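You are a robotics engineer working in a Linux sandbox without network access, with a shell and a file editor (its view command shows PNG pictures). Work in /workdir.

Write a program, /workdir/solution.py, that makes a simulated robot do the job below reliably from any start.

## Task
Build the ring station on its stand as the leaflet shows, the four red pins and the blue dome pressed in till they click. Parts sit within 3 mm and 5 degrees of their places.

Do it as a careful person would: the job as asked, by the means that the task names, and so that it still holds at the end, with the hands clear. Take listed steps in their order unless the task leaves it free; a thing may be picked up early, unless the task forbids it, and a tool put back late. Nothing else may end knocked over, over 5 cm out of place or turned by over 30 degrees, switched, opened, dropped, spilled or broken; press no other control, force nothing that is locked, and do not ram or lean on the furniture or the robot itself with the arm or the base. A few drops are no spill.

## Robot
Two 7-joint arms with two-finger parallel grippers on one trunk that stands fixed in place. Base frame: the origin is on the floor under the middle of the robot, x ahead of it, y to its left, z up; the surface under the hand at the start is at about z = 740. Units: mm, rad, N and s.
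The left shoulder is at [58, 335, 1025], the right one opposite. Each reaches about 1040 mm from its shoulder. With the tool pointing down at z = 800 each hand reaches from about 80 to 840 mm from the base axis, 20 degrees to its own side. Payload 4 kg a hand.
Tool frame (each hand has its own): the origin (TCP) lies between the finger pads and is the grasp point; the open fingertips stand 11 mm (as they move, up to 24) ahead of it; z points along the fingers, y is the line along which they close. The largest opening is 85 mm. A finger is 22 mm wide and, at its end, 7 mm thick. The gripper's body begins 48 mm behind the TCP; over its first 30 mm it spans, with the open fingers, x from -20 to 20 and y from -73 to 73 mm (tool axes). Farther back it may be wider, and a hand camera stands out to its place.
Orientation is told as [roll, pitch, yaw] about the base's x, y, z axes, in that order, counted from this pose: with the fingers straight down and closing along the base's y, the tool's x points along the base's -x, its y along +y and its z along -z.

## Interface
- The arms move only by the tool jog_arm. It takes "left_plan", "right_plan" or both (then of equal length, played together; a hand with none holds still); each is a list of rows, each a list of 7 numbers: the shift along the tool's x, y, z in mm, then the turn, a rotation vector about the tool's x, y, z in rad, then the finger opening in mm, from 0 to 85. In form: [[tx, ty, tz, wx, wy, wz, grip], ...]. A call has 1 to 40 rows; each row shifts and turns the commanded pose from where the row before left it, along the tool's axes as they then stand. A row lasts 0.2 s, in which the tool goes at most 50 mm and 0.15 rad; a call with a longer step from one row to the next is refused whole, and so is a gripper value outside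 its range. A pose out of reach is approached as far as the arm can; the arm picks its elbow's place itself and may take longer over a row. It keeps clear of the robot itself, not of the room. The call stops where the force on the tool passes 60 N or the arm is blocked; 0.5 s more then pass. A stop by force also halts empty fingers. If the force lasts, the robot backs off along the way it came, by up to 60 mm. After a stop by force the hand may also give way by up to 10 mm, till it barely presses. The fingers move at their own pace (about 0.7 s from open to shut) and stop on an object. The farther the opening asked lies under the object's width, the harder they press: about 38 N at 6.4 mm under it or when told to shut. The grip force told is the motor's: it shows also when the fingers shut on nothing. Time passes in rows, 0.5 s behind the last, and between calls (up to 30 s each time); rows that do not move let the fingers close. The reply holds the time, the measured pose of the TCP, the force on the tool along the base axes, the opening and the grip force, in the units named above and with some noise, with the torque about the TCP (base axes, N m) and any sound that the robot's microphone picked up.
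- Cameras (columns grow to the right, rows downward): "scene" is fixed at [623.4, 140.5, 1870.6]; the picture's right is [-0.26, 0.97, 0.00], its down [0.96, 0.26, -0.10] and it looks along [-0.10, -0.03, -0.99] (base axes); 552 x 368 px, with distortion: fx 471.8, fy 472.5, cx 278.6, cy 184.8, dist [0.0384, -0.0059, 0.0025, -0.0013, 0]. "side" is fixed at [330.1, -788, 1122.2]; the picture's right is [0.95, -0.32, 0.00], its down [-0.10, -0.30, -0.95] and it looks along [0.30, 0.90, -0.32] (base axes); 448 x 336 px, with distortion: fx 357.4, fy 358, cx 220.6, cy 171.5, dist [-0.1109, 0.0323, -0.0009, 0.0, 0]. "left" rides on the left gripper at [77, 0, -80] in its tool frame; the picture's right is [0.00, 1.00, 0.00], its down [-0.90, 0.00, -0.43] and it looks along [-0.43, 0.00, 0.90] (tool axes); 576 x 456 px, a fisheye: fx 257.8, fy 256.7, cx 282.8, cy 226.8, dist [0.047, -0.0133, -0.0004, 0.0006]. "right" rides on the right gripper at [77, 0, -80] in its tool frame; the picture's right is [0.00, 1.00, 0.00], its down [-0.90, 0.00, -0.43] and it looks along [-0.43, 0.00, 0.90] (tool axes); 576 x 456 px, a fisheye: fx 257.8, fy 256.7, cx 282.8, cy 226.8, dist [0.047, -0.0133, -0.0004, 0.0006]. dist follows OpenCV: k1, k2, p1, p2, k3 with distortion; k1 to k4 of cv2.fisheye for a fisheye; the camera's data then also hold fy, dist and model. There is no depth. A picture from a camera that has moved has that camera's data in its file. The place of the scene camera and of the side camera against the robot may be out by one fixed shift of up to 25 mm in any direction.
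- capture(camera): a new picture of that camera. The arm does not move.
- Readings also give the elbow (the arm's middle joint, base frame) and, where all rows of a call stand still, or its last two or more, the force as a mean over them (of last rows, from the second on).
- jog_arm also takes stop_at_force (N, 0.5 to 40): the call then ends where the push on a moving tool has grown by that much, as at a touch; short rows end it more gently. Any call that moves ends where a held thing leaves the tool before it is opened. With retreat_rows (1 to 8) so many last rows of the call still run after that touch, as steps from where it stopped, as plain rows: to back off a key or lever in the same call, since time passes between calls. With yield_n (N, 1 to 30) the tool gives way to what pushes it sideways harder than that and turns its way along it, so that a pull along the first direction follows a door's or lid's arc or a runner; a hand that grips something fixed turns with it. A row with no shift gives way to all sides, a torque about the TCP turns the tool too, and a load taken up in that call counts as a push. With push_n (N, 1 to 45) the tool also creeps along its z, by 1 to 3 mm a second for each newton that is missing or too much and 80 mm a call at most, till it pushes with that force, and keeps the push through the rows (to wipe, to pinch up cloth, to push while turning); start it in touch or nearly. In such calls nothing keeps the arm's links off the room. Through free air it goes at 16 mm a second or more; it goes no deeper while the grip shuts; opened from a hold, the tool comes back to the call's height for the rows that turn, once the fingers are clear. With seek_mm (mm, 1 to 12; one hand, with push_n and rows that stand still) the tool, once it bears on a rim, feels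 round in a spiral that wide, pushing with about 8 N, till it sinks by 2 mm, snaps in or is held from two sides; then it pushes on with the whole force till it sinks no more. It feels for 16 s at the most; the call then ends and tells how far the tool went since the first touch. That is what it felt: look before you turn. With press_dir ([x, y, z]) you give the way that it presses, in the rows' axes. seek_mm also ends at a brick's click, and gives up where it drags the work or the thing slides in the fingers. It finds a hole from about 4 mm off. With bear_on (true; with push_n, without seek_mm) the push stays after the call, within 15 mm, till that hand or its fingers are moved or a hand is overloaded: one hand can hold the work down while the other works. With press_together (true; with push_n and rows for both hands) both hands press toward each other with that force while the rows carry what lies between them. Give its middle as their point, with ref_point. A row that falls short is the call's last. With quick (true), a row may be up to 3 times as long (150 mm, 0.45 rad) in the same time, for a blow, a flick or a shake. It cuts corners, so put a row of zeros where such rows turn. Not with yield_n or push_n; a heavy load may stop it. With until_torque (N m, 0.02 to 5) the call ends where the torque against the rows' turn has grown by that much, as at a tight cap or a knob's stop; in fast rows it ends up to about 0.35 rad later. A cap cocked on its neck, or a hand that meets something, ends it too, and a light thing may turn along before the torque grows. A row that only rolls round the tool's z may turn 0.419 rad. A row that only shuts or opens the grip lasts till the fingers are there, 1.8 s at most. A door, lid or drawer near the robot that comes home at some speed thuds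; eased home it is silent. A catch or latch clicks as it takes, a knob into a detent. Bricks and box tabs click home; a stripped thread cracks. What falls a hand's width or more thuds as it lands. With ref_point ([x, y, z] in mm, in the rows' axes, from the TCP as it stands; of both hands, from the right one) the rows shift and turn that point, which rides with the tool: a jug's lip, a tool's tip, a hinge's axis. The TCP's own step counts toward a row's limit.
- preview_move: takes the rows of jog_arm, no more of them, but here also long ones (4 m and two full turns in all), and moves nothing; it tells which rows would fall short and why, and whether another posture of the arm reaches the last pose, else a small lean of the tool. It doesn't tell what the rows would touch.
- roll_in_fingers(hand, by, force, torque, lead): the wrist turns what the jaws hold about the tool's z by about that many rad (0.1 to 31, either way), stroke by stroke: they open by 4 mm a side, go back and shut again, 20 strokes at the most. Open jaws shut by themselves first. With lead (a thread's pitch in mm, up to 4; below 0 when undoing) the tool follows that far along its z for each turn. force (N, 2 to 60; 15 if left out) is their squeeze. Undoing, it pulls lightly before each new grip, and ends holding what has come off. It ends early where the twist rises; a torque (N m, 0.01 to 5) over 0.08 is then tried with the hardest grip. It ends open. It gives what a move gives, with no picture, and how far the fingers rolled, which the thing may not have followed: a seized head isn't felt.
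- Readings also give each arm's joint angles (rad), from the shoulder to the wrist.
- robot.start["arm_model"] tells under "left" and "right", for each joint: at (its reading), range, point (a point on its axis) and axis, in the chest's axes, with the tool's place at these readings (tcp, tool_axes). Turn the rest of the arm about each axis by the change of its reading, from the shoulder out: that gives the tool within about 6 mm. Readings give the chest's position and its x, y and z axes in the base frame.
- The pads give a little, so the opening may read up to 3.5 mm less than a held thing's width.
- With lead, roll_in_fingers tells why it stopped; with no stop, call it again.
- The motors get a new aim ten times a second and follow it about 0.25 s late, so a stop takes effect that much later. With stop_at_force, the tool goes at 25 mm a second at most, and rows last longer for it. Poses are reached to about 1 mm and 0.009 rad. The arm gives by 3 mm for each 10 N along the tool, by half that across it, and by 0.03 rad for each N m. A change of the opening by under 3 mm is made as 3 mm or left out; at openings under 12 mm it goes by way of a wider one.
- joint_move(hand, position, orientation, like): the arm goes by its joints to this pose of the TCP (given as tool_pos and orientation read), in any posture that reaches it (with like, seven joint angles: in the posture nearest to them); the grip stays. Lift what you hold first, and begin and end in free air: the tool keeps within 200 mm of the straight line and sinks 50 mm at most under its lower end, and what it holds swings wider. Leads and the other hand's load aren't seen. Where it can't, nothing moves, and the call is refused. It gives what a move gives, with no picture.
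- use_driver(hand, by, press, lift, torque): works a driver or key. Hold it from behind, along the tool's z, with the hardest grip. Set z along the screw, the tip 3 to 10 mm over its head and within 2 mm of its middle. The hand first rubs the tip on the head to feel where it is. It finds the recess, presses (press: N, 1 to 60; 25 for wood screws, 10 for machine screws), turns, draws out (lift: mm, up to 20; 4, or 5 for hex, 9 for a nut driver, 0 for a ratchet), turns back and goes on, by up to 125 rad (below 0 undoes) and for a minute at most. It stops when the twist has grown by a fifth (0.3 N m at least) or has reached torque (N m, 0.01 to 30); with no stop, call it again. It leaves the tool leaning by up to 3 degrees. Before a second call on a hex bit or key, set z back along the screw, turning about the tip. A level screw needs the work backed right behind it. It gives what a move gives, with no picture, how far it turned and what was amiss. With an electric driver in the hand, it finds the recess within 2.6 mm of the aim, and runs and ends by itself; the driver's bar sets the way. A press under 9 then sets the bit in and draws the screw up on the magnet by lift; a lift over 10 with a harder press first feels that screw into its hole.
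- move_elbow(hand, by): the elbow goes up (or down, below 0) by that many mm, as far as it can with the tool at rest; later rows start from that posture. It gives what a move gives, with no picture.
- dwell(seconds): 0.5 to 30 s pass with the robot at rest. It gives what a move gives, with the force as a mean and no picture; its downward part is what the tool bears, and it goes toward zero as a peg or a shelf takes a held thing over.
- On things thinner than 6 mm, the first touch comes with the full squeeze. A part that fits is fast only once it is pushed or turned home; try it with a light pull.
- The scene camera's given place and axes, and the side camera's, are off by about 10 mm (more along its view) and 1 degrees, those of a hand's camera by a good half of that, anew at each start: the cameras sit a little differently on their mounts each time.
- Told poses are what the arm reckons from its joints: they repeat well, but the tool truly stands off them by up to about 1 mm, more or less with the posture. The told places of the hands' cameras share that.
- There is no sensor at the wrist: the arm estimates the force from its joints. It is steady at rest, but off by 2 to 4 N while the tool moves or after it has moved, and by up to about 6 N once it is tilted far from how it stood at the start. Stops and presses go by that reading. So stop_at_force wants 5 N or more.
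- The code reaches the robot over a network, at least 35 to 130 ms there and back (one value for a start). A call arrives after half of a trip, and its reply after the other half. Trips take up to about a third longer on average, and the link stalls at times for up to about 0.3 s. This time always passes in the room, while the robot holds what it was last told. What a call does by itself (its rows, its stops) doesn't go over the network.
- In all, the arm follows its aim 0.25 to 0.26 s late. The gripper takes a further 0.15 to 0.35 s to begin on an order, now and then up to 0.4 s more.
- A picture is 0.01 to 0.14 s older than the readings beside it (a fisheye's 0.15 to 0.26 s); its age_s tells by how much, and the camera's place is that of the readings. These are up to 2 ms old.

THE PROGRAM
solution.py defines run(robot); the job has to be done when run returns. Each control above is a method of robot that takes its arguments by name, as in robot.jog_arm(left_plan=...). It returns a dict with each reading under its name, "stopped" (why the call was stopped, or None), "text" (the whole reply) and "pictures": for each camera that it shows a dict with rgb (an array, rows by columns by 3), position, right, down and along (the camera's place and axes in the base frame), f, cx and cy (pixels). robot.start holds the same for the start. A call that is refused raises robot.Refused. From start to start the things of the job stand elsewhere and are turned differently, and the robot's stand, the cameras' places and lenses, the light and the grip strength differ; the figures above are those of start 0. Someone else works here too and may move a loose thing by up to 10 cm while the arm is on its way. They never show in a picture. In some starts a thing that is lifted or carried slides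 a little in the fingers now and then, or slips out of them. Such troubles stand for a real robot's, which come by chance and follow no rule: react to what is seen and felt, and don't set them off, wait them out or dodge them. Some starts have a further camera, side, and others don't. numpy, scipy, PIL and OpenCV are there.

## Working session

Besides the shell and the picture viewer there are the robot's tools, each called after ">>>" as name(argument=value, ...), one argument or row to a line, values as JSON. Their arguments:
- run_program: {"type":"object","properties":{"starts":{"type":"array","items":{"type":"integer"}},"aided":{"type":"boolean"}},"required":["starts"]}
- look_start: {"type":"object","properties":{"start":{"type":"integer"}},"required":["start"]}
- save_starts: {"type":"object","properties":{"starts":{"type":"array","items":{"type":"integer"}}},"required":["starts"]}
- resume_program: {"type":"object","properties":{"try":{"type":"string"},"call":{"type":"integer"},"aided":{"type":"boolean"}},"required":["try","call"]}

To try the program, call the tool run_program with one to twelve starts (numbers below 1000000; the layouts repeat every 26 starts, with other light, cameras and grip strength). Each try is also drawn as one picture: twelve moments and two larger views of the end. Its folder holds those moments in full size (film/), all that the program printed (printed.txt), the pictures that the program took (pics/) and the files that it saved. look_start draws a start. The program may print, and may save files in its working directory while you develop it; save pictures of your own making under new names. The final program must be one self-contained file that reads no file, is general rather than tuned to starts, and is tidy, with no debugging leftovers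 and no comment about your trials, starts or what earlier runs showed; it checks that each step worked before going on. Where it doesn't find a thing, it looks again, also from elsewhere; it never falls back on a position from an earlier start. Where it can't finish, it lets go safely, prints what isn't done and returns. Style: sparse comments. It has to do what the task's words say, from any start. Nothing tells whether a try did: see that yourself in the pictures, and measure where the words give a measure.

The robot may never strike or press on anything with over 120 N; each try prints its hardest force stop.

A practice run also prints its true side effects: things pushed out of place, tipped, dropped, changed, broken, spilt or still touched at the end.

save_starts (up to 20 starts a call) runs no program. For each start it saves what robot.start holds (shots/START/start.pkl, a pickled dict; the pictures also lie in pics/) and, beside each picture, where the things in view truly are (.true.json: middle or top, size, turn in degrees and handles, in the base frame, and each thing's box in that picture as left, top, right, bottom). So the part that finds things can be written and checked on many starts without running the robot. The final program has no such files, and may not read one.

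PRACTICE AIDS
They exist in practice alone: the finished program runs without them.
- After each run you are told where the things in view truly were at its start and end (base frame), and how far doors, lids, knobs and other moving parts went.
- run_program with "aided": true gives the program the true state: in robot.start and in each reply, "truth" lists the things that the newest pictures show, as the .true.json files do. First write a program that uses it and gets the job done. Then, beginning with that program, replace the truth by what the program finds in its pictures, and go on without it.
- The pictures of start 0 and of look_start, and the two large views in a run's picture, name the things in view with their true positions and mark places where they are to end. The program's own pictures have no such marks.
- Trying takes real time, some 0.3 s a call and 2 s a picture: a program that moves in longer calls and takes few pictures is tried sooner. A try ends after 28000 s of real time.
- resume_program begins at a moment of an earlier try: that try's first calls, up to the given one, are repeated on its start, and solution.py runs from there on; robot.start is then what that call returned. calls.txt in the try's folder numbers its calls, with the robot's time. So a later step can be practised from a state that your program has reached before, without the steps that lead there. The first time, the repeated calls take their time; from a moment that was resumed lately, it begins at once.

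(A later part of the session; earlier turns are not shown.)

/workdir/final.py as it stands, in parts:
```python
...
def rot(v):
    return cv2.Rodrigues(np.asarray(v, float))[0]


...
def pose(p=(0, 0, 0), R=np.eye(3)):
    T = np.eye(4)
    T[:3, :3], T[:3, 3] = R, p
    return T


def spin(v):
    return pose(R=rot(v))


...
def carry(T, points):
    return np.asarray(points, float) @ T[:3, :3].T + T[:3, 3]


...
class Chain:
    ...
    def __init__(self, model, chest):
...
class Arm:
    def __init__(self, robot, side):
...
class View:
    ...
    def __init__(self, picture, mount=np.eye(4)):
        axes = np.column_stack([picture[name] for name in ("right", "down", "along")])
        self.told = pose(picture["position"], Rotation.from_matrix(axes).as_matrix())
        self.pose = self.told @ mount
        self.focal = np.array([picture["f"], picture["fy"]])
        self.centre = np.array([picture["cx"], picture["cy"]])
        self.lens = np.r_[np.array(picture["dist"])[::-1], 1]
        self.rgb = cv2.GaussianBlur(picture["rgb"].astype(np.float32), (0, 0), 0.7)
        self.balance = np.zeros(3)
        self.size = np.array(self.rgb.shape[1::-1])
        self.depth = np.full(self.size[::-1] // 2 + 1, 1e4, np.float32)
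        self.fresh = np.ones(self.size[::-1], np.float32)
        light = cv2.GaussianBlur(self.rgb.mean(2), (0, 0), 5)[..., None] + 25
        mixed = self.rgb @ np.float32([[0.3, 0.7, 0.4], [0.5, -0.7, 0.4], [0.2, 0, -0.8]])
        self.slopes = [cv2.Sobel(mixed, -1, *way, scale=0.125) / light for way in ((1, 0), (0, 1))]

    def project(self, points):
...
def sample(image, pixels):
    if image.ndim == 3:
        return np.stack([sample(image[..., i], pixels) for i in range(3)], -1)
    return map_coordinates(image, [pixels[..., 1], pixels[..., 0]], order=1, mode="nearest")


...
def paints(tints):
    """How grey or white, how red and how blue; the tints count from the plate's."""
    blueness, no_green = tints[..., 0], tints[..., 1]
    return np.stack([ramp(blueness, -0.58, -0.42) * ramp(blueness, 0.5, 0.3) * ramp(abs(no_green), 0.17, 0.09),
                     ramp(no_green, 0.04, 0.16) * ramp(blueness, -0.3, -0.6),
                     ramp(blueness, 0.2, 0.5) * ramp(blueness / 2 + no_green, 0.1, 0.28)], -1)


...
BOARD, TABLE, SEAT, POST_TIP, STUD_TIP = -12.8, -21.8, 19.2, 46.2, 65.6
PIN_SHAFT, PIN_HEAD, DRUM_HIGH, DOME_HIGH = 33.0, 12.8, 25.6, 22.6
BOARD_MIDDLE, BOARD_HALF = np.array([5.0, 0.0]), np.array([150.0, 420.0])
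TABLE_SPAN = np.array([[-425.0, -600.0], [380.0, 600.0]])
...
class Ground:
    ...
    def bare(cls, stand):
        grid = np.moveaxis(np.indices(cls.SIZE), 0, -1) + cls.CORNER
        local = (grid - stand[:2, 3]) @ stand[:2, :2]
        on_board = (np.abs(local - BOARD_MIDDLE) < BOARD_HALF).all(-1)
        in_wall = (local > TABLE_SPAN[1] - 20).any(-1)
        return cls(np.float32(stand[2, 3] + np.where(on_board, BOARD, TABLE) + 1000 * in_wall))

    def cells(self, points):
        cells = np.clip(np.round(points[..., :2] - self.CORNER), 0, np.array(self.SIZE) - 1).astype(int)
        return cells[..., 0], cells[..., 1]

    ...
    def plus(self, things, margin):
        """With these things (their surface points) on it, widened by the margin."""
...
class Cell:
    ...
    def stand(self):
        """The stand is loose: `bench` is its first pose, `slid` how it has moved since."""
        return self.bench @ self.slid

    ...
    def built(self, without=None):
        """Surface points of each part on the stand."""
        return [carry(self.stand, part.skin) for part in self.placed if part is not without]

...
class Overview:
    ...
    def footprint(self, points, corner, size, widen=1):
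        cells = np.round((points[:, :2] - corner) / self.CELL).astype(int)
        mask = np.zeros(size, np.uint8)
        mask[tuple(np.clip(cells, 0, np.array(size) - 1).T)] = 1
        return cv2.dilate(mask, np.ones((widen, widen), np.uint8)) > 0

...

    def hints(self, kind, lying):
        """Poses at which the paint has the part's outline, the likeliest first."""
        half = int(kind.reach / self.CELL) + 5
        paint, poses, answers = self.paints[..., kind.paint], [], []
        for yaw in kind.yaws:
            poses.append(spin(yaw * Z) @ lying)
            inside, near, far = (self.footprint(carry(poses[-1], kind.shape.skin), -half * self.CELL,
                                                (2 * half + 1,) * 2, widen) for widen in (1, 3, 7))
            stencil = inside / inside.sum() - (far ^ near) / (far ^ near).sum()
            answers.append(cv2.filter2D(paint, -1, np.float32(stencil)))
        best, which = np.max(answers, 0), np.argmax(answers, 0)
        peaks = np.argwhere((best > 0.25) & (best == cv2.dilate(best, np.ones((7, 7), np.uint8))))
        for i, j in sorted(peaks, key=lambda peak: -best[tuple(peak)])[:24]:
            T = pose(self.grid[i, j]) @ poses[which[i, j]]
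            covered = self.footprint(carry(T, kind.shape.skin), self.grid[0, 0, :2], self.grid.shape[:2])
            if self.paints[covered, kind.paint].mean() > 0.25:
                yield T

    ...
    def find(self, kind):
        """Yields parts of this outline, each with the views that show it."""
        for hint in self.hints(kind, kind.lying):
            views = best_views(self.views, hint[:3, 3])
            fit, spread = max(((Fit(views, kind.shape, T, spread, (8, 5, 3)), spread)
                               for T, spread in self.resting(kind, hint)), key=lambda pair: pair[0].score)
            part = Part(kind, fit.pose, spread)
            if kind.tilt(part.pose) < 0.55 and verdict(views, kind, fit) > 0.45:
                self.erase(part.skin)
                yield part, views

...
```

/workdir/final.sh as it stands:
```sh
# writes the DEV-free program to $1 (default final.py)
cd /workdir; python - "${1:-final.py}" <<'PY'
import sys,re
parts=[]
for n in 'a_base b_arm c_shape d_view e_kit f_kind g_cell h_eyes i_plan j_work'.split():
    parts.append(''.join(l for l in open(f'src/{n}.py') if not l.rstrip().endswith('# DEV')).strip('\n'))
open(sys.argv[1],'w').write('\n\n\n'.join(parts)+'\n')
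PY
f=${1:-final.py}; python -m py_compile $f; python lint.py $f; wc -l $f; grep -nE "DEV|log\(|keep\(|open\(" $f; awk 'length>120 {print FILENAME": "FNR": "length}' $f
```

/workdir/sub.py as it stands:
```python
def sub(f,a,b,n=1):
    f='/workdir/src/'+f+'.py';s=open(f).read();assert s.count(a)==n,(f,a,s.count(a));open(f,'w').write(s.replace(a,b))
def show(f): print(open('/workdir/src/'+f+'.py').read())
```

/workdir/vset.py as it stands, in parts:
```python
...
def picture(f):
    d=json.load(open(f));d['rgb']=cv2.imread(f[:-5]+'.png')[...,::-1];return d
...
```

```bash
cd /workdir && python - <<'E'
import sys;sys.path.insert(0,'/workdir')
from sub import sub
sub('d_view', '''        self.rgb = cv2.GaussianBlur(picture["rgb"].astype(np.float32), (0, 0), 0.7)
        self.balance = np.zeros(3)
        self.size = np.array(self.rgb.shape[1::-1])
        self.depth = np.full(self.size[::-1] // 2 + 1, 1e4, np.float32)
        self.fresh = np.ones(self.size[::-1], np.float32)
        light = cv2.GaussianBlur(self.rgb.mean(2), (0, 0), 5)[..., None] + 25
        mixed = self.rgb @ np.float32([[0.3, 0.7, 0.4], [0.5, -0.7, 0.4], [0.2, 0, -0.8]])
        self.slopes = [cv2.Sobel(mixed, -1, *way, scale=0.125) / light for way in ((1, 0), (0, 1))]
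''', '''        self.raw, self.balance = picture["rgb"], np.zeros(3)
        self.size = np.array(self.raw.shape[1::-1])
        self.depth = np.full(self.size[::-1] // 2 + 1, 1e4, np.float32)
        self.fresh = np.ones(self.size[::-1], np.uint8)

    # These two take much memory, so they are kept for the last few views only.
    @property
    @functools.lru_cache(4)
    def rgb(self):
        return cv2.GaussianBlur(self.raw.astype(np.float32), (0, 0), 0.7)

    @property
    @functools.lru_cache(4)
    def slopes(self):
        light = cv2.GaussianBlur(self.rgb.mean(2), (0, 0), 5)[..., None] + 25
        mixed = self.rgb @ np.float32([[0.3, 0.7, 0.4], [0.5, -0.7, 0.4], [0.2, 0, -0.8]])
        return [cv2.Sobel(mixed, -1, *way, scale=0.125) / light for way in ((1, 0), (0, 1))]
''')
sub('d_view', '''    return map_coordinates(image, [pixels[..., 1], pixels[..., 0]], order=1, mode="nearest")''',
 '''    return map_coordinates(image, [pixels[..., 1], pixels[..., 0]], np.float32, order=1, mode="nearest")''')
sub('e_kit', '''        grid = np.moveaxis(np.indices(cls.SIZE), 0, -1) + cls.CORNER
        local = (grid - stand[:2, 3]) @ stand[:2, :2]
        on_board = (np.abs(local - BOARD_MIDDLE) < BOARD_HALF).all(-1)
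        in_wall = (local > TABLE_SPAN[1] - 20).any(-1)
        return cls(np.float32(stand[2, 3] + np.where(on_board, BOARD, TABLE) + 1000 * in_wall))
''', '''        x, y = (np.arange(size) + start for size, start in zip(cls.SIZE, cls.CORNER - stand[:2, 3]))
        on_board, in_wall = True, False
        for axis, middle, half, end in zip(stand[:2, :2].T, BOARD_MIDDLE, BOARD_HALF, TABLE_SPAN[1]):
            local = np.add.outer(np.float32(x * axis[0]), np.float32(y * axis[1]))
            on_board &= (local > middle - half) & (local < middle + half)
            in_wall |= local > end - 20
        return cls(np.select([in_wall, on_board], np.float32(stand[2, 3] + [1000, BOARD]), stand[2, 3] + TABLE))
''')
sub('h_eyes', '''        paint, poses, answers = self.paints[..., kind.paint], [], []
        for yaw in kind.yaws:
            poses.append(spin(yaw * Z) @ lying)
            inside, near, far = (self.footprint(carry(poses[-1], kind.shape.skin), -half * self.CELL,
                                                (2 * half + 1,) * 2, widen) for widen in (1, 3, 7))
            stencil = inside / inside.sum() - (far ^ near) / (far ^ near).sum()
            answers.append(cv2.filter2D(paint, -1, np.float32(stencil)))
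        best, which = np.max(answers, 0), np.argmax(answers, 0)
''', '''        paint = self.paints[..., kind.paint]
        best, yaws = np.zeros_like(paint), np.zeros(paint.shape)
        for yaw in kind.yaws:
            inside, near, far = (self.footprint(carry(spin(yaw * Z) @ kind.lying, kind.shape.skin), -half * self.CELL,
                                                (2 * half + 1,) * 2, widen) for widen in (1, 3, 7))
            stencil = inside / inside.sum() - (far ^ near) / (far ^ near).sum()
            answer = cv2.filter2D(paint, -1, np.float32(stencil))
            yaws[answer > best] = yaw
            best = np.maximum(best, answer)
''')
sub('h_eyes', "            T = pose(self.grid[i, j]) @ poses[which[i, j]]\n", "            T = pose(self.grid[i, j], rot(yaws[i, j] * Z)) @ kind.lying\n")
sub('h_eyes', "    def hints(self, kind, lying):", "    def hints(self, kind):")
sub('h_eyes', "self.hints(kind, kind.lying)", "self.hints(kind)")
E
cp final.py final_v1.py; sh final.sh; python -c "import numpy; print(numpy.__version__)"; grep -n "hints(" src/*.py | cut -c1-120; OMP_NUM_THREADS=1 python mem.py final.py 121
```

```text
once: ['run']
unused shifted_poses {'row'}
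1936 final.py
416:        red, green, blue = np.log(sample(self.rgb, pixels) + 8).T
2.3.5
src/h_eyes.py:82:    def hints(self, kind):
src/h_eyes.py:114:        for hint in self.hints(kind):
import RssAnon 49 RssFile 48 VmHWM 98
builder RssAnon 57 RssFile 51 VmHWM 111
survey RssAnon 179 RssFile 58 VmHWM 238 15 8.3 s
[ 8876.56   -95.13 11308.7 ] [array([-1.188,  0.551, -9.781]), array([4.331, 4.307, 4.403])]
plan grey beam RssAnon 367 RssFile 58 VmHWM 426 0.4 s 0.226 0.021
plan white beam RssAnon 448 RssFile 58 VmHWM 506 0.3 s 0.16 0.049
plan red pin RssAnon 421 RssFile 58 VmHWM 506 0.4 s 0.002 0.294
plan spoke cross RssAnon 367 RssFile 58 VmHWM 506 0.1 s 0.012 0.048
plan drum RssAnon 287 RssFile 58 VmHWM 506 0.2 s 0.235 0.063
plan blue dome RssAnon 327 RssFile 58 VmHWM 506 0.1 s 0.029 0.019
rummage white beam RssAnon 353 RssFile 58 VmHWM 506 12.0 s
rummage red pin RssAnon 353 RssFile 58 VmHWM 506 2.6 s
rummage spoke cross RssAnon 353 RssFile 58 VmHWM 506 5.7 s
```

```bash
cd /workdir && python - <<'E'
import sys;sys.path.insert(0,'/workdir')
from sub import sub
sub('e_kit', '''    """Height map, in 1 mm cells, of the table and what is on it."""''', '''    """Height map, in 1 mm cells, of the table and what is on it; heights are stored in tenths of a mm."""''')
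sub('e_kit', '''    def __init__(self, heights):
        self.heights = heights
''', '''    def __init__(self, tenths):
        self.tenths = tenths
''')
sub('e_kit', '''        return cls(np.select([in_wall, on_board], np.float32(stand[2, 3] + [1000, BOARD]), stand[2, 3] + TABLE))
''', '''        wall, board, table = in_tenths(stand[2, 3] + np.array([1000, BOARD, TABLE]))
        return cls(np.select([in_wall, on_board], [wall, board], table))
''')
sub('e_kit', '''class Ground:
''', '''def in_tenths(heights):
    return np.int16(np.round(10 * heights))


class Ground:
''')
sub('e_kit', "        return self.heights[self.cells(points)]\n", "        return self.tenths[self.cells(points)] / 10\n")
sub('e_kit', "        heights = self.heights.copy()\n", "        tenths = self.tenths.copy()\n")
sub('e_kit', "            patch = heights[low[0]", "            patch = tenths[low[0]")
sub('e_kit', "tuple(cells - low[:, None]), points[:, 2])", "tuple(cells - low[:, None]), in_tenths(points[:, 2]))")
sub('e_kit', "        return Ground(heights)\n", "        return Ground(tenths)\n\n    def flooded(self, height):\n        return Ground(np.maximum(self.tenths, in_tenths(height)))\n")
sub('g_cell', '''        self.skyline = self.floor.plus([self.fixed, roof, *self.built(), *lying, *unknown], 20)
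        self.skyline.heights = np.maximum(self.skyline.heights, self.stand[2, 3] + BOARD + DRUM_HIGH)
''', '''        unseen = self.floor.flooded(self.stand[2, 3] + BOARD + DRUM_HIGH)
        self.skyline = unseen.plus([self.fixed, roof, *self.built(), *lying, *unknown], 20)
''')
sub('h_eyes', "floor.heights.min()]", "floor.tenths.min() / 10]")
E
sh final.sh; grep -n "\.heights" src/*.py | cut -c1-120; OMP_NUM_THREADS=1 python mem.py final.py 121
```

```text
once: ['run']
unused shifted_poses {'row'}
1944 final.py
416:        red, green, blue = np.log(sample(self.rgb, pixels) + 8).T
import RssAnon 49 RssFile 48 VmHWM 98
builder RssAnon 57 RssFile 51 VmHWM 111
survey RssAnon 148 RssFile 58 VmHWM 211 15 7.2 s
[ 8876.55   -95.13 11308.77] [array([-1.188,  0.551, -9.781]), array([4.331, 4.307, 4.403])]
plan grey beam RssAnon 181 RssFile 58 VmHWM 240 0.2 s 0.225 0.021
plan white beam RssAnon 202 RssFile 58 VmHWM 260 0.2 s 0.159 0.049
plan red pin RssAnon 202 RssFile 58 VmHWM 260 0.3 s 0.002 0.294
plan spoke cross RssAnon 175 RssFile 58 VmHWM 260 0.1 s 0.012 0.048
plan drum RssAnon 175 RssFile 58 VmHWM 260 0.2 s 0.235 0.063
plan blue dome RssAnon 175 RssFile 58 VmHWM 260 0.1 s 0.037 0.019
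rummage white beam RssAnon 192 RssFile 58 VmHWM 296 11.7 s
rummage red pin RssAnon 189 RssFile 58 VmHWM 296 2.6 s
rummage spoke cross RssAnon 192 RssFile 58 VmHWM 297 5.2 s
```

```bash
cd /workdir && tail -22 src/j_work.py; grep -n "checkpoint(" src/j_work.py | cut -c1-160
```

```text
            if len(self.lacking()) < fewest:
                fewest, tries = len(self.lacking()), 0

    def withdraw(self):
        """Lays down whatever is held and takes the hands out of the way."""
        for step in (self.recover, *(functools.partial(self.park, arm) for arm in self.arms)):
            try:
                step()
            except Trouble as trouble:
                print("while clearing the hands:", trouble)


def run(robot):
    builder = Builder(robot)
    if robot.start.get('t', 0) > 1: builder = resumed(robot)  # DEV
    try:
        builder.build()
    except Trouble as trouble:
        left = [f"{count} x {kind.name}" for kind, count in collections.Counter(builder.lacking()).items()]
        print(f"Stopped, as {trouble}. Not in place: {', '.join(left)}.")
    if builder.bench is not None:
        builder.withdraw()
298:                checkpoint(self)  # DEV
```

>>> run_program(
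  starts=[126,133,134,135,136,137,138,139,140,141,142,143],
)

```text
start 126: the program ran to its end; ended at 922 s after 599 calls; force stops 0; side effects: none; picture: runs/026_start126/film.png
truly, at the start (base frame, mm): grey curved beam middle [539.0, 289.0, 755.0], turned -87.0 degrees; white curved beam middle [465.0, -173.0, 754.0], turned -76.0 degrees; grey curved beam middle [603.0, 294.0, 755.0], turned -92.0 degrees; white curved beam middle [603.0, -90.0, 756.0], turned -92.0 degrees; grey curved beam middle [667.0, 291.0, 755.0], turned -89.0 degrees; white curved beam middle [542.0, -182.0, 756.0], turned 87.0 degrees; grey curved beam middle [731.0, 294.0, 755.0], turned -93.0 degrees; white curved beam middle [818.0, -223.0, 753.0], turned 12.0 degrees; spoke cross middle [664.0, 510.0, 756.0], turned -148.0 degrees; striped drum middle [497.0, 400.0, 762.0], turned -72.0 degrees; red pin middle [520.0, -299.0, 756.0], turned 156.0 degrees; red pin middle [755.0, -295.0, 756.0], turned -170.0 degrees; red pin middle [669.0, -332.0, 747.0], turned -81.0 degrees; red pin middle [609.0, -226.0, 756.0], turned 100.0 degrees; blue dome middle [622.0, -316.0, 760.0], turned -115.0 degrees; ring stand middle [623.0, 100.0, 788.0], turned -90.0 degrees
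truly, at the end (base frame, mm): grey curved beam middle [672.0, 149.0, 787.0], turned -45.0 degrees; white curved beam middle [693.0, 100.0, 801.0], turned -90.0 degrees; grey curved beam middle [672.0, 51.0, 787.0], turned -135.0 degrees; white curved beam middle [623.0, 169.0, 801.0], turned 0.0 degrees; grey curved beam middle [574.0, 149.0, 787.0], turned 45.0 degrees; white curved beam middle [623.0, 30.0, 801.0], turned -180.0 degrees; grey curved beam middle [574.0, 50.0, 787.0], turned 135.0 degrees; white curved beam middle [554.0, 100.0, 801.0], turned 90.0 degrees; spoke cross middle [623.0, 100.0, 788.0], turned 180.0 degrees; striped drum middle [623.0, 99.0, 807.0], turned -97.0 degrees; red pin middle [557.0, 55.0, 796.0], turned -49.0 degrees; red pin middle [689.0, 144.0, 796.0], turned -153.0 degrees; red pin middle [668.0, 33.0, 796.0], turned 147.0 degrees; red pin middle [578.0, 166.0, 796.0], turned 94.0 degrees; blue dome middle [623.0, 100.0, 831.0], turned 178.0 degrees

start 133: the program ran to its end; ended at 1102 s after 639 calls; force stops 0; side effects: none; picture: runs/026_start133/film.png
truly, at the start (base frame, mm): grey curved beam middle [631.0, 358.0, 755.0], turned -49.0 degrees; white curved beam middle [479.0, -429.0, 756.0], turned -53.0 degrees; grey curved beam middle [488.0, -23.0, 755.0], turned 82.0 degrees; white curved beam middle [603.0, -240.0, 756.0], turned -92.0 degrees; grey curved beam middle [702.0, 109.0, 755.0], turned 30.0 degrees; white curved beam middle [397.0, -278.0, 747.0], turned -112.0 degrees; grey curved beam middle [461.0, 178.0, 752.0], turned 69.0 degrees; white curved beam middle [652.0, -489.0, 752.0], turned 161.0 degrees; spoke cross middle [798.0, 285.0, 754.0], turned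 35.0 degrees; striped drum middle [470.0, 308.0, 759.0], turned 162.0 degrees; red pin middle [744.0, -201.0, 756.0], turned -171.0 degrees; red pin middle [702.0, -320.0, 756.0], turned 78.0 degrees; red pin middle [764.0, -423.0, 756.0], turned 140.0 degrees; red pin middle [562.0, -219.0, 756.0], turned -169.0 degrees; blue dome middle [678.0, -199.0, 760.0], turned -137.0 degrees; project board middle [628.0, -50.0, 762.0], turned -90.0 degrees
truly, at the end (base frame, mm): grey curved beam middle [673.0, -1.0, 787.0], turned -45.0 degrees; white curved beam middle [623.0, 19.0, 801.0], turned 0.0 degrees; grey curved beam middle [574.0, -100.0, 787.0], turned 135.0 degrees; white curved beam middle [623.0, -120.0, 801.0], turned 180.0 degrees; grey curved beam middle [574.0, -1.0, 787.0], turned 45.0 degrees; white curved beam middle [554.0, -50.0, 801.0], turned 90.0 degrees; grey curved beam middle [673.0, -100.0, 787.0], turned -135.0 degrees; white curved beam middle [693.0, -50.0, 801.0], turned -90.0 degrees; spoke cross middle [624.0, -50.0, 788.0], turned 0.0 degrees; striped drum middle [623.0, -51.0, 807.0], turned 29.0 degrees; red pin middle [690.0, -6.0, 796.0], turned 169.0 degrees; red pin middle [579.0, 16.0, 796.0], turned 95.0 degrees; red pin middle [668.0, -117.0, 796.0], turned 178.0 degrees; red pin middle [557.0, -95.0, 796.0], turned 93.0 degrees; blue dome middle [623.0, -50.0, 831.0], turned -151.0 degrees

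start 134: the program ran to its end; ended at 916 s after 566 calls; force stops 0; side effects: none; picture: runs/026_start134/film.png
truly, at the start (base frame, mm): grey curved beam middle [537.0, 298.0, 755.0], turned 40.0 degrees; white curved beam middle [430.0, 121.0, 747.0], turned 85.0 degrees; grey curved beam middle [518.0, 166.0, 752.0], turned 89.0 degrees; white curved beam middle [628.0, -334.0, 754.0], turned 21.0 degrees; grey curved beam middle [717.0, 291.0, 755.0], turned -89.0 degrees; white curved beam middle [793.0, -125.0, 756.0], turned -101.0 degrees; grey curved beam middle [781.0, 293.0, 755.0], turned -93.0 degrees; white curved beam middle [868.0, -248.0, 753.0], turned -3.0 degrees; spoke cross middle [776.0, 485.0, 756.0], turned 63.0 degrees; striped drum middle [519.0, 394.0, 759.0], turned -84.0 degrees; red pin middle [674.0, -130.0, 756.0], turned 92.0 degrees; red pin middle [746.0, -356.0, 747.0], turned -176.0 degrees; red pin middle [628.0, -142.0, 756.0], turned 49.0 degrees; red pin middle [504.0, -122.0, 747.0], turned -177.0 degrees; blue dome middle [570.0, -167.0, 760.0], turned 44.0 degrees; ring stand middle [673.0, 100.0, 788.0], turned -90.0 degrees
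truly, at the end (base frame, mm): grey curved beam middle [722.0, 148.0, 787.0], turned -45.0 degrees; white curved beam middle [673.0, 30.0, 801.0], turned 180.0 degrees; grey curved beam middle [623.0, 148.0, 787.0], turned 45.0 degrees; white curved beam middle [603.0, 99.0, 801.0], turned 90.0 degrees; grey curved beam middle [624.0, 50.0, 787.0], turned 135.0 degrees; white curved beam middle [742.0, 99.0, 801.0], turned -90.0 degrees; grey curved beam middle [722.0, 50.0, 787.0], turned -135.0 degrees; white curved beam middle [673.0, 169.0, 801.0], turned 0.0 degrees; spoke cross middle [673.0, 100.0, 788.0], turned 90.0 degrees; striped drum middle [673.0, 100.0, 807.0], turned -20.0 degrees; red pin middle [628.0, 166.0, 796.0], turned 86.0 degrees; red pin middle [717.0, 33.0, 796.0], turned -124.0 degrees; red pin middle [739.0, 144.0, 796.0], turned 62.0 degrees; red pin middle [606.0, 55.0, 796.0], turned -128.0 degrees; blue dome middle [673.0, 99.0, 831.0], turned 19.0 degrees

start 135: the program ran to its end; ended at 1026 s after 636 calls; force stops 0; side effects: none; picture: runs/026_start135/film.png
truly, at the start (base frame, mm): grey curved beam middle [499.0, 257.0, 752.0], turned -34.0 degrees; white curved beam middle [657.0, -273.0, 756.0], turned -87.0 degrees; grey curved beam middle [515.0, -78.0, 751.0], turned 83.0 degrees; white curved beam middle [634.0, -432.0, 753.0], turned -7.0 degrees; grey curved beam middle [497.0, 98.0, 752.0], turned -39.0 degrees; white curved beam middle [541.0, -261.0, 756.0], turned 116.0 degrees; grey curved beam middle [724.0, 137.0, 755.0], turned -179.0 degrees; white curved beam middle [782.0, -228.0, 756.0], turned 93.0 degrees; spoke cross middle [730.0, 372.0, 756.0], turned -99.0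 degrees; striped drum middle [645.0, 227.0, 762.0], turned 60.0 degrees; red pin middle [738.0, -423.0, 751.0], turned -148.0 degrees; red pin middle [877.0, -262.0, 747.0], turned -21.0 degrees; red pin middle [810.0, -410.0, 756.0], turned -126.0 degrees; red pin middle [839.0, -355.0, 747.0], turned 4.0 degrees; blue dome middle [651.0, -160.0, 760.0], turned 46.0 degrees; ring stand middle [673.0, 0.0, 788.0], turned -90.0 degrees
truly, at the end (base frame, mm): grey curved beam middle [624.0, 47.0, 787.0], turned 46.0 degrees; white curved beam middle [675.0, -71.0, 801.0], turned -179.0 degrees; grey curved beam middle [722.0, 48.0, 787.0], turned -44.0 degrees; white curved beam middle [605.0, -3.0, 801.0], turned 91.0 degrees; grey curved beam middle [626.0, -52.0, 787.0], turned 136.0 degrees; white curved beam middle [743.0, 0.0, 801.0], turned -89.0 degrees; grey curved beam middle [724.0, -50.0, 787.0], turned -134.0 degrees; white curved beam middle [673.0, 68.0, 801.0], turned 1.0 degrees; spoke cross middle [674.0, -2.0, 788.0], turned -89.0 degrees; striped drum middle [674.0, -2.0, 807.0], turned 41.0 degrees; red pin middle [608.0, -48.0, 796.0], turned -48.0 degrees; red pin middle [720.0, -67.0, 796.0], turned -101.0 degrees; red pin middle [628.0, 64.0, 796.0], turned 71.0 degrees; red pin middle [740.0, 44.0, 796.0], turned 120.0 degrees; blue dome middle [674.0, -2.0, 831.0], turned 68.0 degrees

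start 136: the program ran to its end; ended at 982 s after 588 calls; force stops 0; side effects: none; picture: runs/026_start136/film.png
truly, at the start (base frame, mm): grey curved beam middle [486.0, 311.0, 755.0], turned -2.0 degrees; white curved beam middle [608.0, -365.0, 756.0], turned 85.0 degrees; grey curved beam middle [456.0, 113.0, 751.0], turned 64.0 degrees; white curved beam middle [414.0, -116.0, 747.0], turned -111.0 degrees; grey curved beam middle [635.0, 225.0, 755.0], turned -103.0 degrees; white curved beam middle [667.0, -143.0, 756.0], turned -89.0 degrees; grey curved beam middle [731.0, 243.0, 755.0], turned -93.0 degrees; white curved beam middle [851.0, -241.0, 747.0], turned -178.0 degrees; spoke cross middle [699.0, 505.0, 753.0], turned -149.0 degrees; striped drum middle [543.0, 464.0, 762.0], turned 93.0 degrees; red pin middle [670.0, -361.0, 756.0], turned 41.0 degrees; red pin middle [825.0, -411.0, 747.0], turned -35.0 degrees; red pin middle [530.0, -187.0, 756.0], turned -156.0 degrees; red pin middle [744.0, -376.0, 756.0], turned -104.0 degrees; blue dome middle [540.0, -279.0, 760.0], turned -110.0 degrees; ring stand middle [623.0, 50.0, 788.0], turned -90.0 degrees
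truly, at the end (base frame, mm): grey curved beam middle [673.0, 99.0, 787.0], turned -44.0 degrees; white curved beam middle [554.0, 50.0, 801.0], turned 90.0 degrees; grey curved beam middle [574.0, 99.0, 787.0], turned 45.0 degrees; white curved beam middle [623.0, -20.0, 801.0], turned -180.0 degrees; grey curved beam middle [673.0, 1.0, 787.0], turned -135.0 degrees; white curved beam middle [623.0, 119.0, 801.0], turned 0.0 degrees; grey curved beam middle [575.0, 1.0, 787.0], turned 135.0 degrees; white curved beam middle [693.0, 50.0, 801.0], turned -90.0 degrees; spoke cross middle [624.0, 50.0, 788.0], turned -180.0 degrees; striped drum middle [623.0, 50.0, 807.0], turned 48.0 degrees; red pin middle [557.0, 5.0, 796.0], turned -106.0 degrees; red pin middle [690.0, 95.0, 796.0], turned -87.0 degrees; red pin middle [579.0, 116.0, 796.0], turned 46.0 degrees; red pin middle [668.0, -16.0, 796.0], turned 110.0 degrees; blue dome middle [623.0, 50.0, 831.0], turned -63.0 degrees

start 137: the program ran to its end; ended at 891 s after 572 calls; force stops 0; side effects: none; picture: runs/026_start137/film.png
truly, at the start (base frame, mm): grey curved beam middle [493.0, 240.0, 755.0], turned 9.0 degrees; white curved beam middle [539.0, -95.0, 756.0], turned -87.0 degrees; grey curved beam middle [704.0, 305.0, 755.0], turned -149.0 degrees; white curved beam middle [603.0, -90.0, 756.0], turned -92.0 degrees; grey curved beam middle [607.0, 468.0, 755.0], turned 102.0 degrees; white curved beam middle [711.0, -91.0, 756.0], turned -63.0 degrees; grey curved beam middle [429.0, 142.0, 751.0], turned 152.0 degrees; white curved beam middle [628.0, -337.0, 754.0], turned 42.0 degrees; spoke cross middle [730.0, 465.0, 756.0], turned 5.0 degrees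; striped drum middle [469.0, 438.0, 759.0], turned -179.0 degrees; red pin middle [496.0, -164.0, 756.0], turned 114.0 degrees; red pin middle [624.0, -197.0, 756.0], turned -155.0 degrees; red pin middle [757.0, -333.0, 747.0], turned -65.0 degrees; red pin middle [757.0, -230.0, 756.0], turned -170.0 degrees; blue dome middle [434.0, 23.0, 751.0], turned 67.0 degrees; ring stand middle [623.0, 100.0, 788.0], turned -90.0 degrees
truly, at the end (base frame, mm): grey curved beam middle [674.0, 149.0, 787.0], turned -45.0 degrees; white curved beam middle [625.0, 170.0, 801.0], turned 0.0 degrees; grey curved beam middle [575.0, 52.0, 787.0], turned 135.0 degrees; white curved beam middle [624.0, 31.0, 801.0], turned 180.0 degrees; grey curved beam middle [575.0, 150.0, 787.0], turned 45.0 degrees; white curved beam middle [555.0, 101.0, 801.0], turned 90.0 degrees; grey curved beam middle [673.0, 51.0, 787.0], turned -136.0 degrees; white curved beam middle [694.0, 100.0, 801.0], turned -90.0 degrees; spoke cross middle [624.0, 100.0, 788.0], turned 0.0 degrees; striped drum middle [625.0, 101.0, 807.0], turned -130.0 degrees; red pin middle [580.0, 167.0, 796.0], turned 69.0 degrees; red pin middle [558.0, 56.0, 796.0], turned -72.0 degrees; red pin middle [668.0, 34.0, 796.0], turned 125.0 degrees; red pin middle [691.0, 145.0, 796.0], turned -110.0 degrees; blue dome middle [624.0, 101.0, 831.0], turned 90.0 degrees

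start 138: the program ran to its end; ended at 1094 s after 640 calls; force stops 0; side effects: none; picture: runs/026_start138/film.png
truly, at the start (base frame, mm): grey curved beam middle [464.0, 198.0, 746.0], turned -37.0 degrees; white curved beam middle [570.0, -270.0, 756.0], turned -136.0 degrees; grey curved beam middle [653.0, 294.0, 755.0], turned -92.0 degrees; white curved beam middle [653.0, -90.0, 756.0], turned -92.0 degrees; grey curved beam middle [520.0, 450.0, 754.0], turned -114.0 degrees; white curved beam middle [717.0, -93.0, 756.0], turned -89.0 degrees; grey curved beam middle [781.0, 294.0, 755.0], turned -93.0 degrees; white curved beam middle [852.0, -253.0, 753.0], turned -135.0 degrees; spoke cross middle [655.0, 495.0, 756.0], turned -180.0 degrees; striped drum middle [514.0, 348.0, 758.0], turned -163.0 degrees; red pin middle [768.0, -75.0, 756.0], turned 141.0 degrees; red pin middle [504.0, -78.0, 747.0], turned -154.0 degrees; red pin middle [671.0, -340.0, 747.0], turned -36.0 degrees; red pin middle [837.0, -163.0, 747.0], turned -3.0 degrees; blue dome middle [751.0, -348.0, 751.0], turned -154.0 degrees; ring stand middle [673.0, 100.0, 788.0], turned -90.0 degrees
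truly, at the end (base frame, mm): grey curved beam middle [723.0, 149.0, 787.0], turned -45.0 degrees; white curved beam middle [604.0, 99.0, 801.0], turned 91.0 degrees; grey curved beam middle [625.0, 50.0, 787.0], turned 135.0 degrees; white curved beam middle [674.0, 30.0, 801.0], turned -179.0 degrees; grey curved beam middle [624.0, 148.0, 787.0], turned 45.0 degrees; white curved beam middle [743.0, 100.0, 801.0], turned -90.0 degrees; grey curved beam middle [723.0, 51.0, 787.0], turned -135.0 degrees; white curved beam middle [673.0, 169.0, 801.0], turned 0.0 degrees; spoke cross middle [674.0, 100.0, 788.0], turned -180.0 degrees; striped drum middle [674.0, 100.0, 807.0], turned -121.0 degrees; red pin middle [719.0, 34.0, 796.0], turned 123.0 degrees; red pin middle [629.0, 166.0, 796.0], turned 179.0 degrees; red pin middle [608.0, 55.0, 796.0], turned -74.0 degrees; red pin middle [740.0, 145.0, 796.0], turned -110.0 degrees; blue dome middle [674.0, 100.0, 831.0], turned -39.0 degrees

start 139: the program ran to its end; ended at 1071 s after 655 calls; force stops 0; side effects: none; picture: runs/026_start139/film.png
truly, at the start (base frame, mm): grey curved beam middle [315.0, 44.0, 746.0], turned -120.0 degrees; white curved beam middle [444.0, -253.0, 753.0], turned -5.0 degrees; grey curved beam middle [603.0, 144.0, 755.0], turned -92.0 degrees; white curved beam middle [517.0, -376.0, 756.0], turned -98.0 degrees; grey curved beam middle [516.0, 137.0, 755.0], turned -89.0 degrees; white curved beam middle [586.0, -232.0, 756.0], turned 126.0 degrees; grey curved beam middle [731.0, 144.0, 755.0], turned -93.0 degrees; white curved beam middle [731.0, -240.0, 756.0], turned -93.0 degrees; spoke cross middle [727.0, 332.0, 756.0], turned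 -46.0 degrees; striped drum middle [534.0, 362.0, 762.0], turned -56.0 degrees; red pin middle [645.0, -412.0, 756.0], turned -120.0 degrees; red pin middle [801.0, -441.0, 747.0], turned 159.0 degrees; red pin middle [660.0, -190.0, 756.0], turned -30.0 degrees; red pin middle [658.0, -500.0, 747.0], turned -111.0 degrees; blue dome middle [595.0, -435.0, 760.0], turned -1.0 degrees; ring stand middle [623.0, -50.0, 788.0], turned -90.0 degrees
truly, at the end (base frame, mm): grey curved beam middle [673.0, -98.0, 787.0], turned -135.0 degrees; white curved beam middle [693.0, -49.0, 801.0], turned -90.0 degrees; grey curved beam middle [673.0, 0.0, 787.0], turned -45.0 degrees; white curved beam middle [623.0, 20.0, 801.0], turned 0.0 degrees; grey curved beam middle [575.0, -1.0, 787.0], turned 45.0 degrees; white curved beam middle [624.0, -119.0, 801.0], turned -180.0 degrees; grey curved beam middle [575.0, -99.0, 787.0], turned 135.0 degrees; white curved beam middle [554.0, -50.0, 801.0], turned 90.0 degrees; spoke cross middle [624.0, -49.0, 788.0], turned -89.0 degrees; striped drum middle [623.0, -49.0, 807.0], turned -101.0 degrees; red pin middle [579.0, 17.0, 796.0], turned 97.0 degrees; red pin middle [558.0, -95.0, 796.0], turned -32.0 degrees; red pin middle [669.0, -116.0, 796.0], turned 153.0 degrees; red pin middle [690.0, -4.0, 796.0], turned 170.0 degrees; blue dome middle [624.0, -49.0, 831.0], turned 73.0 degrees

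start 140: the program ran to its end; ended at 1045 s after 628 calls; force stops 0; side effects: none; picture: runs/026_start140/film.png
truly, at the start (base frame, mm): grey curved beam middle [583.0, 571.0, 746.0], turned -155.0 degrees; white curved beam middle [664.0, -99.0, 756.0], turned -85.0 degrees; grey curved beam middle [483.0, 83.0, 755.0], turned -99.0 degrees; white curved beam middle [604.0, -176.0, 756.0], turned 86.0 degrees; grey curved beam middle [667.0, 291.0, 755.0], turned -89.0 degrees; white curved beam middle [806.0, -280.0, 753.0], turned 28.0 degrees; grey curved beam middle [731.0, 293.0, 755.0], turned -93.0 degrees; white curved beam middle [731.0, -91.0, 756.0], turned -93.0 degrees; spoke cross middle [753.0, 511.0, 756.0], turned 107.0 degrees; striped drum middle [538.0, 415.0, 762.0], turned 65.0 degrees; red pin middle [468.0, -225.0, 749.0], turned 31.0 degrees; red pin middle [529.0, -140.0, 756.0], turned -129.0 degrees; red pin middle [495.0, -129.0, 756.0], turned 50.0 degrees; red pin middle [743.0, -180.0, 756.0], turned 89.0 degrees; blue dome middle [541.0, -240.0, 760.0], turned 83.0 degrees; project board middle [628.0, 100.0, 762.0], turned -90.0 degrees
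truly, at the end (base frame, mm): grey curved beam middle [576.0, 147.0, 787.0], turned 44.0 degrees; white curved beam middle [623.0, 28.0, 801.0], turned 179.0 degrees; grey curved beam middle [674.0, 145.0, 787.0], turned -46.0 degrees; white curved beam middle [555.0, 98.0, 801.0], turned 89.0 degrees; grey curved beam middle [673.0, 47.0, 787.0], turned -136.0 degrees; white curved beam middle [626.0, 166.0, 801.0], turned -1.0 degrees; grey curved beam middle [575.0, 48.0, 787.0], turned 134.0 degrees; white curved beam middle [694.0, 95.0, 801.0], turned -91.0 degrees; spoke cross middle [624.0, 97.0, 788.0], turned 89.0 degrees; striped drum middle [625.0, 96.0, 807.0], turned 22.0 degrees; red pin middle [581.0, 164.0, 796.0], turned -70.0 degrees; red pin middle [668.0, 30.0, 796.0], turned -88.0 degrees; red pin middle [557.0, 53.0, 796.0], turned -50.0 degrees; red pin middle [692.0, 140.0, 796.0], turned 146.0 degrees; blue dome middle [624.0, 97.0, 831.0], turned -121.0 degrees

start 141: the program ran to its end; ended at 955 s after 595 calls; force stops 0; side effects: none; picture: runs/026_start141/film.png
truly, at the start (base frame, mm): grey curved beam middle [503.0, 255.0, 755.0], turned 41.0 degrees; white curved beam middle [508.0, -145.0, 756.0], turned 69.0 degrees; grey curved beam middle [412.0, 82.0, 746.0], turned 82.0 degrees; white curved beam middle [558.0, -367.0, 756.0], turned 8.0 degrees; grey curved beam middle [494.0, 448.0, 755.0], turned 88.0 degrees; white curved beam middle [816.0, -314.0, 753.0], turned -15.0 degrees; grey curved beam middle [731.0, 243.0, 755.0], turned -93.0 degrees; white curved beam middle [708.0, -125.0, 756.0], turned 132.0 degrees; spoke cross middle [699.0, 460.0, 756.0], turned -153.0 degrees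; striped drum middle [649.0, 324.0, 762.0], turned 95.0 degrees; red pin middle [481.0, -307.0, 752.0], turned 164.0 degrees; red pin middle [594.0, -238.0, 756.0], turned 169.0 degrees; red pin middle [643.0, -349.0, 756.0], turned 100.0 degrees; red pin middle [748.0, -247.0, 756.0], turned -172.0 degrees; blue dome middle [636.0, -440.0, 751.0], turned 171.0 degrees; project board middle [628.0, 50.0, 762.0], turned -90.0 degrees
truly, at the end (base frame, mm): grey curved beam middle [672.0, 99.0, 787.0], turned -45.0 degrees; white curved beam middle [623.0, -20.0, 801.0], turned -180.0 degrees; grey curved beam middle [574.0, 1.0, 787.0], turned 135.0 degrees; white curved beam middle [554.0, 50.0, 801.0], turned 90.0 degrees; grey curved beam middle [672.0, 1.0, 787.0], turned -135.0 degrees; white curved beam middle [623.0, 120.0, 801.0], turned 0.0 degrees; grey curved beam middle [574.0, 99.0, 787.0], turned 45.0 degrees; white curved beam middle [693.0, 50.0, 801.0], turned -90.0 degrees; spoke cross middle [623.0, 50.0, 788.0], turned 180.0 degrees; striped drum middle [623.0, 50.0, 807.0], turned 74.0 degrees; red pin middle [668.0, -16.0, 796.0], turned -170.0 degrees; red pin middle [557.0, 5.0, 796.0], turned -52.0 degrees; red pin middle [689.0, 95.0, 796.0], turned -178.0 degrees; blue dome middle [623.0, 50.0, 831.0], turned -142.0 degrees

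start 142: the program ran to its end; ended at 1064 s after 646 calls; force stops 0; side effects: none; picture: runs/026_start142/film.png
truly, at the start (base frame, mm): grey curved beam middle [505.0, 409.0, 755.0], turned -84.0 degrees; white curved beam middle [469.0, -119.0, 755.0], turned 176.0 degrees; grey curved beam middle [614.0, 282.0, 755.0], turned -89.0 degrees; white curved beam middle [603.0, -140.0, 756.0], turned -92.0 degrees; grey curved beam middle [667.0, 241.0, 755.0], turned -89.0 degrees; white curved beam middle [667.0, -143.0, 756.0], turned -89.0 degrees; grey curved beam middle [765.0, 313.0, 755.0], turned 21.0 degrees; white curved beam middle [530.0, -248.0, 756.0], turned 177.0 degrees; spoke cross middle [625.0, 451.0, 756.0], turned 7.0 degrees; striped drum middle [497.0, 191.0, 762.0], turned -97.0 degrees; red pin middle [412.0, -46.0, 747.0], turned -67.0 degrees; red pin middle [553.0, -369.0, 752.0], turned -84.0 degrees; red pin middle [753.0, -298.0, 756.0], turned 178.0 degrees; red pin middle [727.0, -399.0, 747.0], turned -97.0 degrees; blue dome middle [844.0, -265.0, 751.0], turned 136.0 degrees; ring stand middle [623.0, 50.0, 788.0], turned -90.0 degrees
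truly, at the end (base frame, mm): grey curved beam middle [672.0, 1.0, 787.0], turned -135.0 degrees; white curved beam middle [554.0, 50.0, 801.0], turned 90.0 degrees; grey curved beam middle [574.0, 99.0, 787.0], turned 45.0 degrees; white curved beam middle [623.0, -19.0, 801.0], turned -180.0 degrees; grey curved beam middle [574.0, 1.0, 787.0], turned 135.0 degrees; white curved beam middle [693.0, 50.0, 801.0], turned -90.0 degrees; grey curved beam middle [673.0, 99.0, 787.0], turned -45.0 degrees; white curved beam middle [623.0, 119.0, 801.0], turned 0.0 degrees; spoke cross middle [623.0, 50.0, 788.0], turned 0.0 degrees; striped drum middle [623.0, 50.0, 807.0], turned -97.0 degrees; red pin middle [579.0, 116.0, 796.0], turned 116.0 degrees; red pin middle [557.0, 5.0, 796.0], turned -150.0 degrees; red pin middle [690.0, 95.0, 796.0], turned -155.0 degrees; red pin middle [668.0, -16.0, 796.0], turned -179.0 degrees; blue dome middle [623.0, 50.0, 831.0], turned 180.0 degrees

start 143: the program ran to its end; ended at 985 s after 579 calls; force stops 0; side effects: none; picture: runs/026_start143/film.png
truly, at the start (base frame, mm): grey curved beam middle [561.0, 233.0, 755.0], turned 101.0 degrees; white curved beam middle [469.0, -26.0, 753.0], turned 91.0 degrees; grey curved beam middle [397.0, 213.0, 746.0], turned -154.0 degrees; white curved beam middle [674.0, -150.0, 756.0], turned 43.0 degrees; grey curved beam middle [398.0, 369.0, 746.0], turned 139.0 degrees; white curved beam middle [814.0, -282.0, 753.0], turned 174.0 degrees; grey curved beam middle [789.0, 311.0, 754.0], turned -11.0 degrees; white curved beam middle [598.0, -298.0, 756.0], turned -53.0 degrees; spoke cross middle [676.0, 526.0, 752.0], turned -162.0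 degrees; striped drum middle [663.0, 348.0, 762.0], turned 58.0 degrees; red pin middle [497.0, -110.0, 756.0], turned -42.0 degrees; red pin middle [486.0, -326.0, 756.0], turned -47.0 degrees; red pin middle [519.0, -362.0, 756.0], turned -98.0 degrees; red pin middle [676.0, -365.0, 756.0], turned 98.0 degrees; blue dome middle [613.0, -440.0, 751.0], turned 153.0 degrees; project board middle [628.0, 50.0, 762.0], turned -90.0 degrees
truly, at the end (base frame, mm): grey curved beam middle [574.0, 0.0, 787.0], turned 135.0 degrees; white curved beam middle [622.0, 119.0, 801.0], turned 0.0 degrees; grey curved beam middle [671.0, 100.0, 787.0], turned -44.0 degrees; white curved beam middle [553.0, 49.0, 801.0], turned 90.0 degrees; grey curved beam middle [573.0, 98.0, 787.0], turned 46.0 degrees; white curved beam middle [692.0, 51.0, 801.0], turned -90.0 degrees; grey curved beam middle [672.0, 2.0, 787.0], turned -135.0 degrees; white curved beam middle [623.0, -19.0, 801.0], turned -180.0 degrees; spoke cross middle [623.0, 50.0, 788.0], turned -180.0 degrees; striped drum middle [623.0, 50.0, 807.0], turned 34.0 degrees; red pin middle [668.0, -16.0, 796.0], turned 154.0 degrees; red pin middle [688.0, 95.0, 796.0], turned -154.0 degrees; red pin middle [557.0, 5.0, 796.0], turned -146.0 degrees; red pin middle [577.0, 116.0, 796.0], turned -131.0 degrees; blue dome middle [622.0, 50.0, 831.0], turned -157.0 degrees
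```

```bash
cd /workdir && cat lg.sh sto.sh | cut -c1-300; sh lg.sh runs/026_start133 955 1102 "travel|swing|jog" | cut -c1-170 | head -60
```

```text
# usage: lg.sh run from to [regex to drop]
awk -v a=$2 -v b=$3 '$1+0>=a && $1+0<=b' runs/$1/log.txt | grep -v -E "${4:-^zzz}" | sed -E 's/([0-9]\.[0-9])[0-9]([],])/\1\2/g; s/, / /g' | cut -c1-170
# usage: sto.sh run t0 t1 -> compact story
sh lg.sh $1 $2 $3 "step| hand |stand [0-9]|miss|feel|took|refused|mirrored|rummage|slid|lag|detour|travel failed|placed 0.[4-9]|truth \[\]|loose \[0.0 0.0 0.0" | sed -E 's/np.float64//g; s/\.[0-9]([] ])/\1/g; s/curved //; s/ from \[([-0-9 ]*)\] \[[^]]*\] [0-9.]* to \[([-0-9 ]*)\] \[[^]]*\]/ \1 > \2/awk: fatal: cannot open file `runs/runs/026_start133/log.txt' for reading: No such file or directory
```

```bash
cd /workdir && sh lg.sh 026_start133 955 1102 "refused|stand [0-9]" | cut -c1-150 | head -42; echo ======; sh lg.sh 026_start139 935 970 "refused|stand [0-9]" | cut -c1-150 | head -20; ls runs/026_start133 | grep -E "^k" | awk -F_ '$3+0>970 && $3+0<995' | tr '\n' ' '
```

```text
965  feel 8 [-0.5 -1.1 0.2] [-0.2 1.7 0.7] False
966  took [0.1 -0.5 1.1] opening 31.9 [-0.2 1.3 0.8]
970  hand 0.55 84 [-0.7 0.0 1.2 -0.0 -0.0 0.0]
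970   slid blue dome 0.51 0.6 [-1.3 0.0 2.1 -0.0 -0.1 0.0] apart 0.37
970  miss [-0.2 -0.5 -20.8 -0.0 -0.0 0.2]
973  hand 0.6 76 [-0.3 -0.0 -0.5 0.0 -0.8 -0.0]
973  miss [-0.6 -0.0 -14.5 0.0 -0.7 0.2]
977  lag [-0.9 -1.2 -4.4] [-1.6 0.0 4.0]
978  feel 12 [-0.9 -1.2 -4.4] [-1.6 -0.1 3.6] False
983  wiggle [1.0 1.1 4.2] [-2.7 -1.5 9.1] None
985  hand 0.58 79 [-0.6 0.0 0.6 0.0 -0.1 -0.0]
985  miss [0.2 -0.1 -8.4 0.2 0.6 -0.6]
988  hand 0.6 79 [-0.3 0.0 -0.5 0.0 -0.7 -0.0]
988  miss [-0.3 -0.2 -14.2 0.1 -0.6 0.1]
992  feel 12 [-0.8 -1.2 3.5] [-0.8 0.2 5.4] False
993 TROUBLE the blue dome went past its hole
1003  feel 8 [-0.2 -1.1 -2.1] [2.1 1.7 0.4] True
1028 truth []
1028 rummage blue dome [(np.float64(0.76) [400.0 1.0 746.0]) (np.float64(0.75) [401.0 1.0 746.0]) (np.float64(0.75) [400.0 1.0 746.0])]
1028 found blue dome [400.1 1.1 746.3] 0.21
1028 plan blue dome left cost 0.39 g 2 from [401.0 1.1 765.6] [0.0 0.0 -1.0] 43.6 to [621.3 -48.2 846.1] [0.1 -0.1 -0.9] tilt 0.0
1053  feel 8 [0.2 -0.0 0.7] [0.7 0.0 3.6] False
1054  took [-0.4 0.5 0.5] opening 31.9 [0.7 0.1 3.7]
1063  hand 0.76 83 [0.9 -0.0 -1.6 0.0 1.9 0.0]
1063   slid blue dome 0.69 0.79 [1.4 0.0 -2.3 0.0 1.5 0.0] apart 0.34
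1063  miss [-0.0 0.0 -23.3 1.2 1.8 0.1]
1066  hand 0.75 83 [0.5 -0.0 -0.3 0.0 0.9 0.0]
1066  miss [-0.3 0.1 -11.4 -0.6 -0.9 0.0]
1070  lag [-0.0 -0.1 -2.8] [-1.0 1.1 6.5]
1071  feel 12 [-0.0 -0.1 -2.8] [-1.2 1.2 6.6] False
1075  placed 0.68 [-0.3 0.3 1.8 -0.4 -0.5 0.0]
1083    step [-0.1 -0.2 6.5] [0.0 -0.5 6.7] -0.2 []
1084    step [-0.1 0.3 4.0] [-0.3 0.7 4.0] 0.4 []
1085    step [0.2 -0.5 1.5] [0.4 0.2 2.0] 0.9 []
1086    step [-0.2 -0.7 -1.0] [0.3 -0.2 1.8] 4.0 []
1088    step [-0.6 -0.4 -3.5] [0.2 -0.1 1.7] 6.2 []
1089    step [-0.8 -0.2 -6.0] [0.2 -0.1 1.6] 8.5 []
1090    step [-1.1 -0.0 -8.5] [0.4 -0.2 1.5] 11.1 []
1091    step [-1.6 0.2 -11.0] [0.5 -0.1 1.5] 14.1 []
1093    step [-2.2 0.4 -13.5] [0.1 0.1 0.8] 14.6 ['heard: snap']
1093  press left [0.0 0.0 -1.0] True 0.88 14.6
1102 memory ['298860' '183944']
======
939  lag [0.4 -0.4 -2.1] [-0.4 -0.1 0.5]
940  feel 8 [0.2 -0.2 -2.4] [-0.4 -0.1 0.5] False
942  took [-0.3 -0.1 -0.3] opening 31.9 [-0.4 -0.1 0.6]
946  hand 0.75 69 [-0.1 0.0 0.5 0.0 0.2 0.0]
946  miss [0.8 -0.7 -22.8 -0.2 0.3 0.0]
948  hand 0.7 72 [0.0 -0.0 -0.6 0.0 -0.4 -0.0]
948  miss [-0.3 0.0 -13.5 0.0 -0.3 0.0]
952  lag [-0.0 -0.3 -4.9] [-0.6 -0.6 4.5]
953  feel 12 [-0.0 -0.3 -4.9] [-0.5 -0.5 4.4] False
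958  wiggle [0.0 0.4 4.8] [-2.2 -1.5 8.8] None
960  hand 0.7 70 [-0.3 -0.0 0.8 0.0 0.3 -0.0]
960  miss [0.6 0.3 -8.9 -0.2 0.4 0.0]
962  hand 0.7 72 [0.0 -0.0 -0.8 0.0 -0.5 -0.0]
962  miss [-0.4 -0.1 -14.4 0.3 -1.0 -0.6]
966  feel 12 [-0.0 -0.2 2.1] [-1.4 0.0 4.5] False
967 TROUBLE the blue dome went past its hole
k067_hand_973.jpg k068_hand_985.jpg k069_hand_988.jpg 
```

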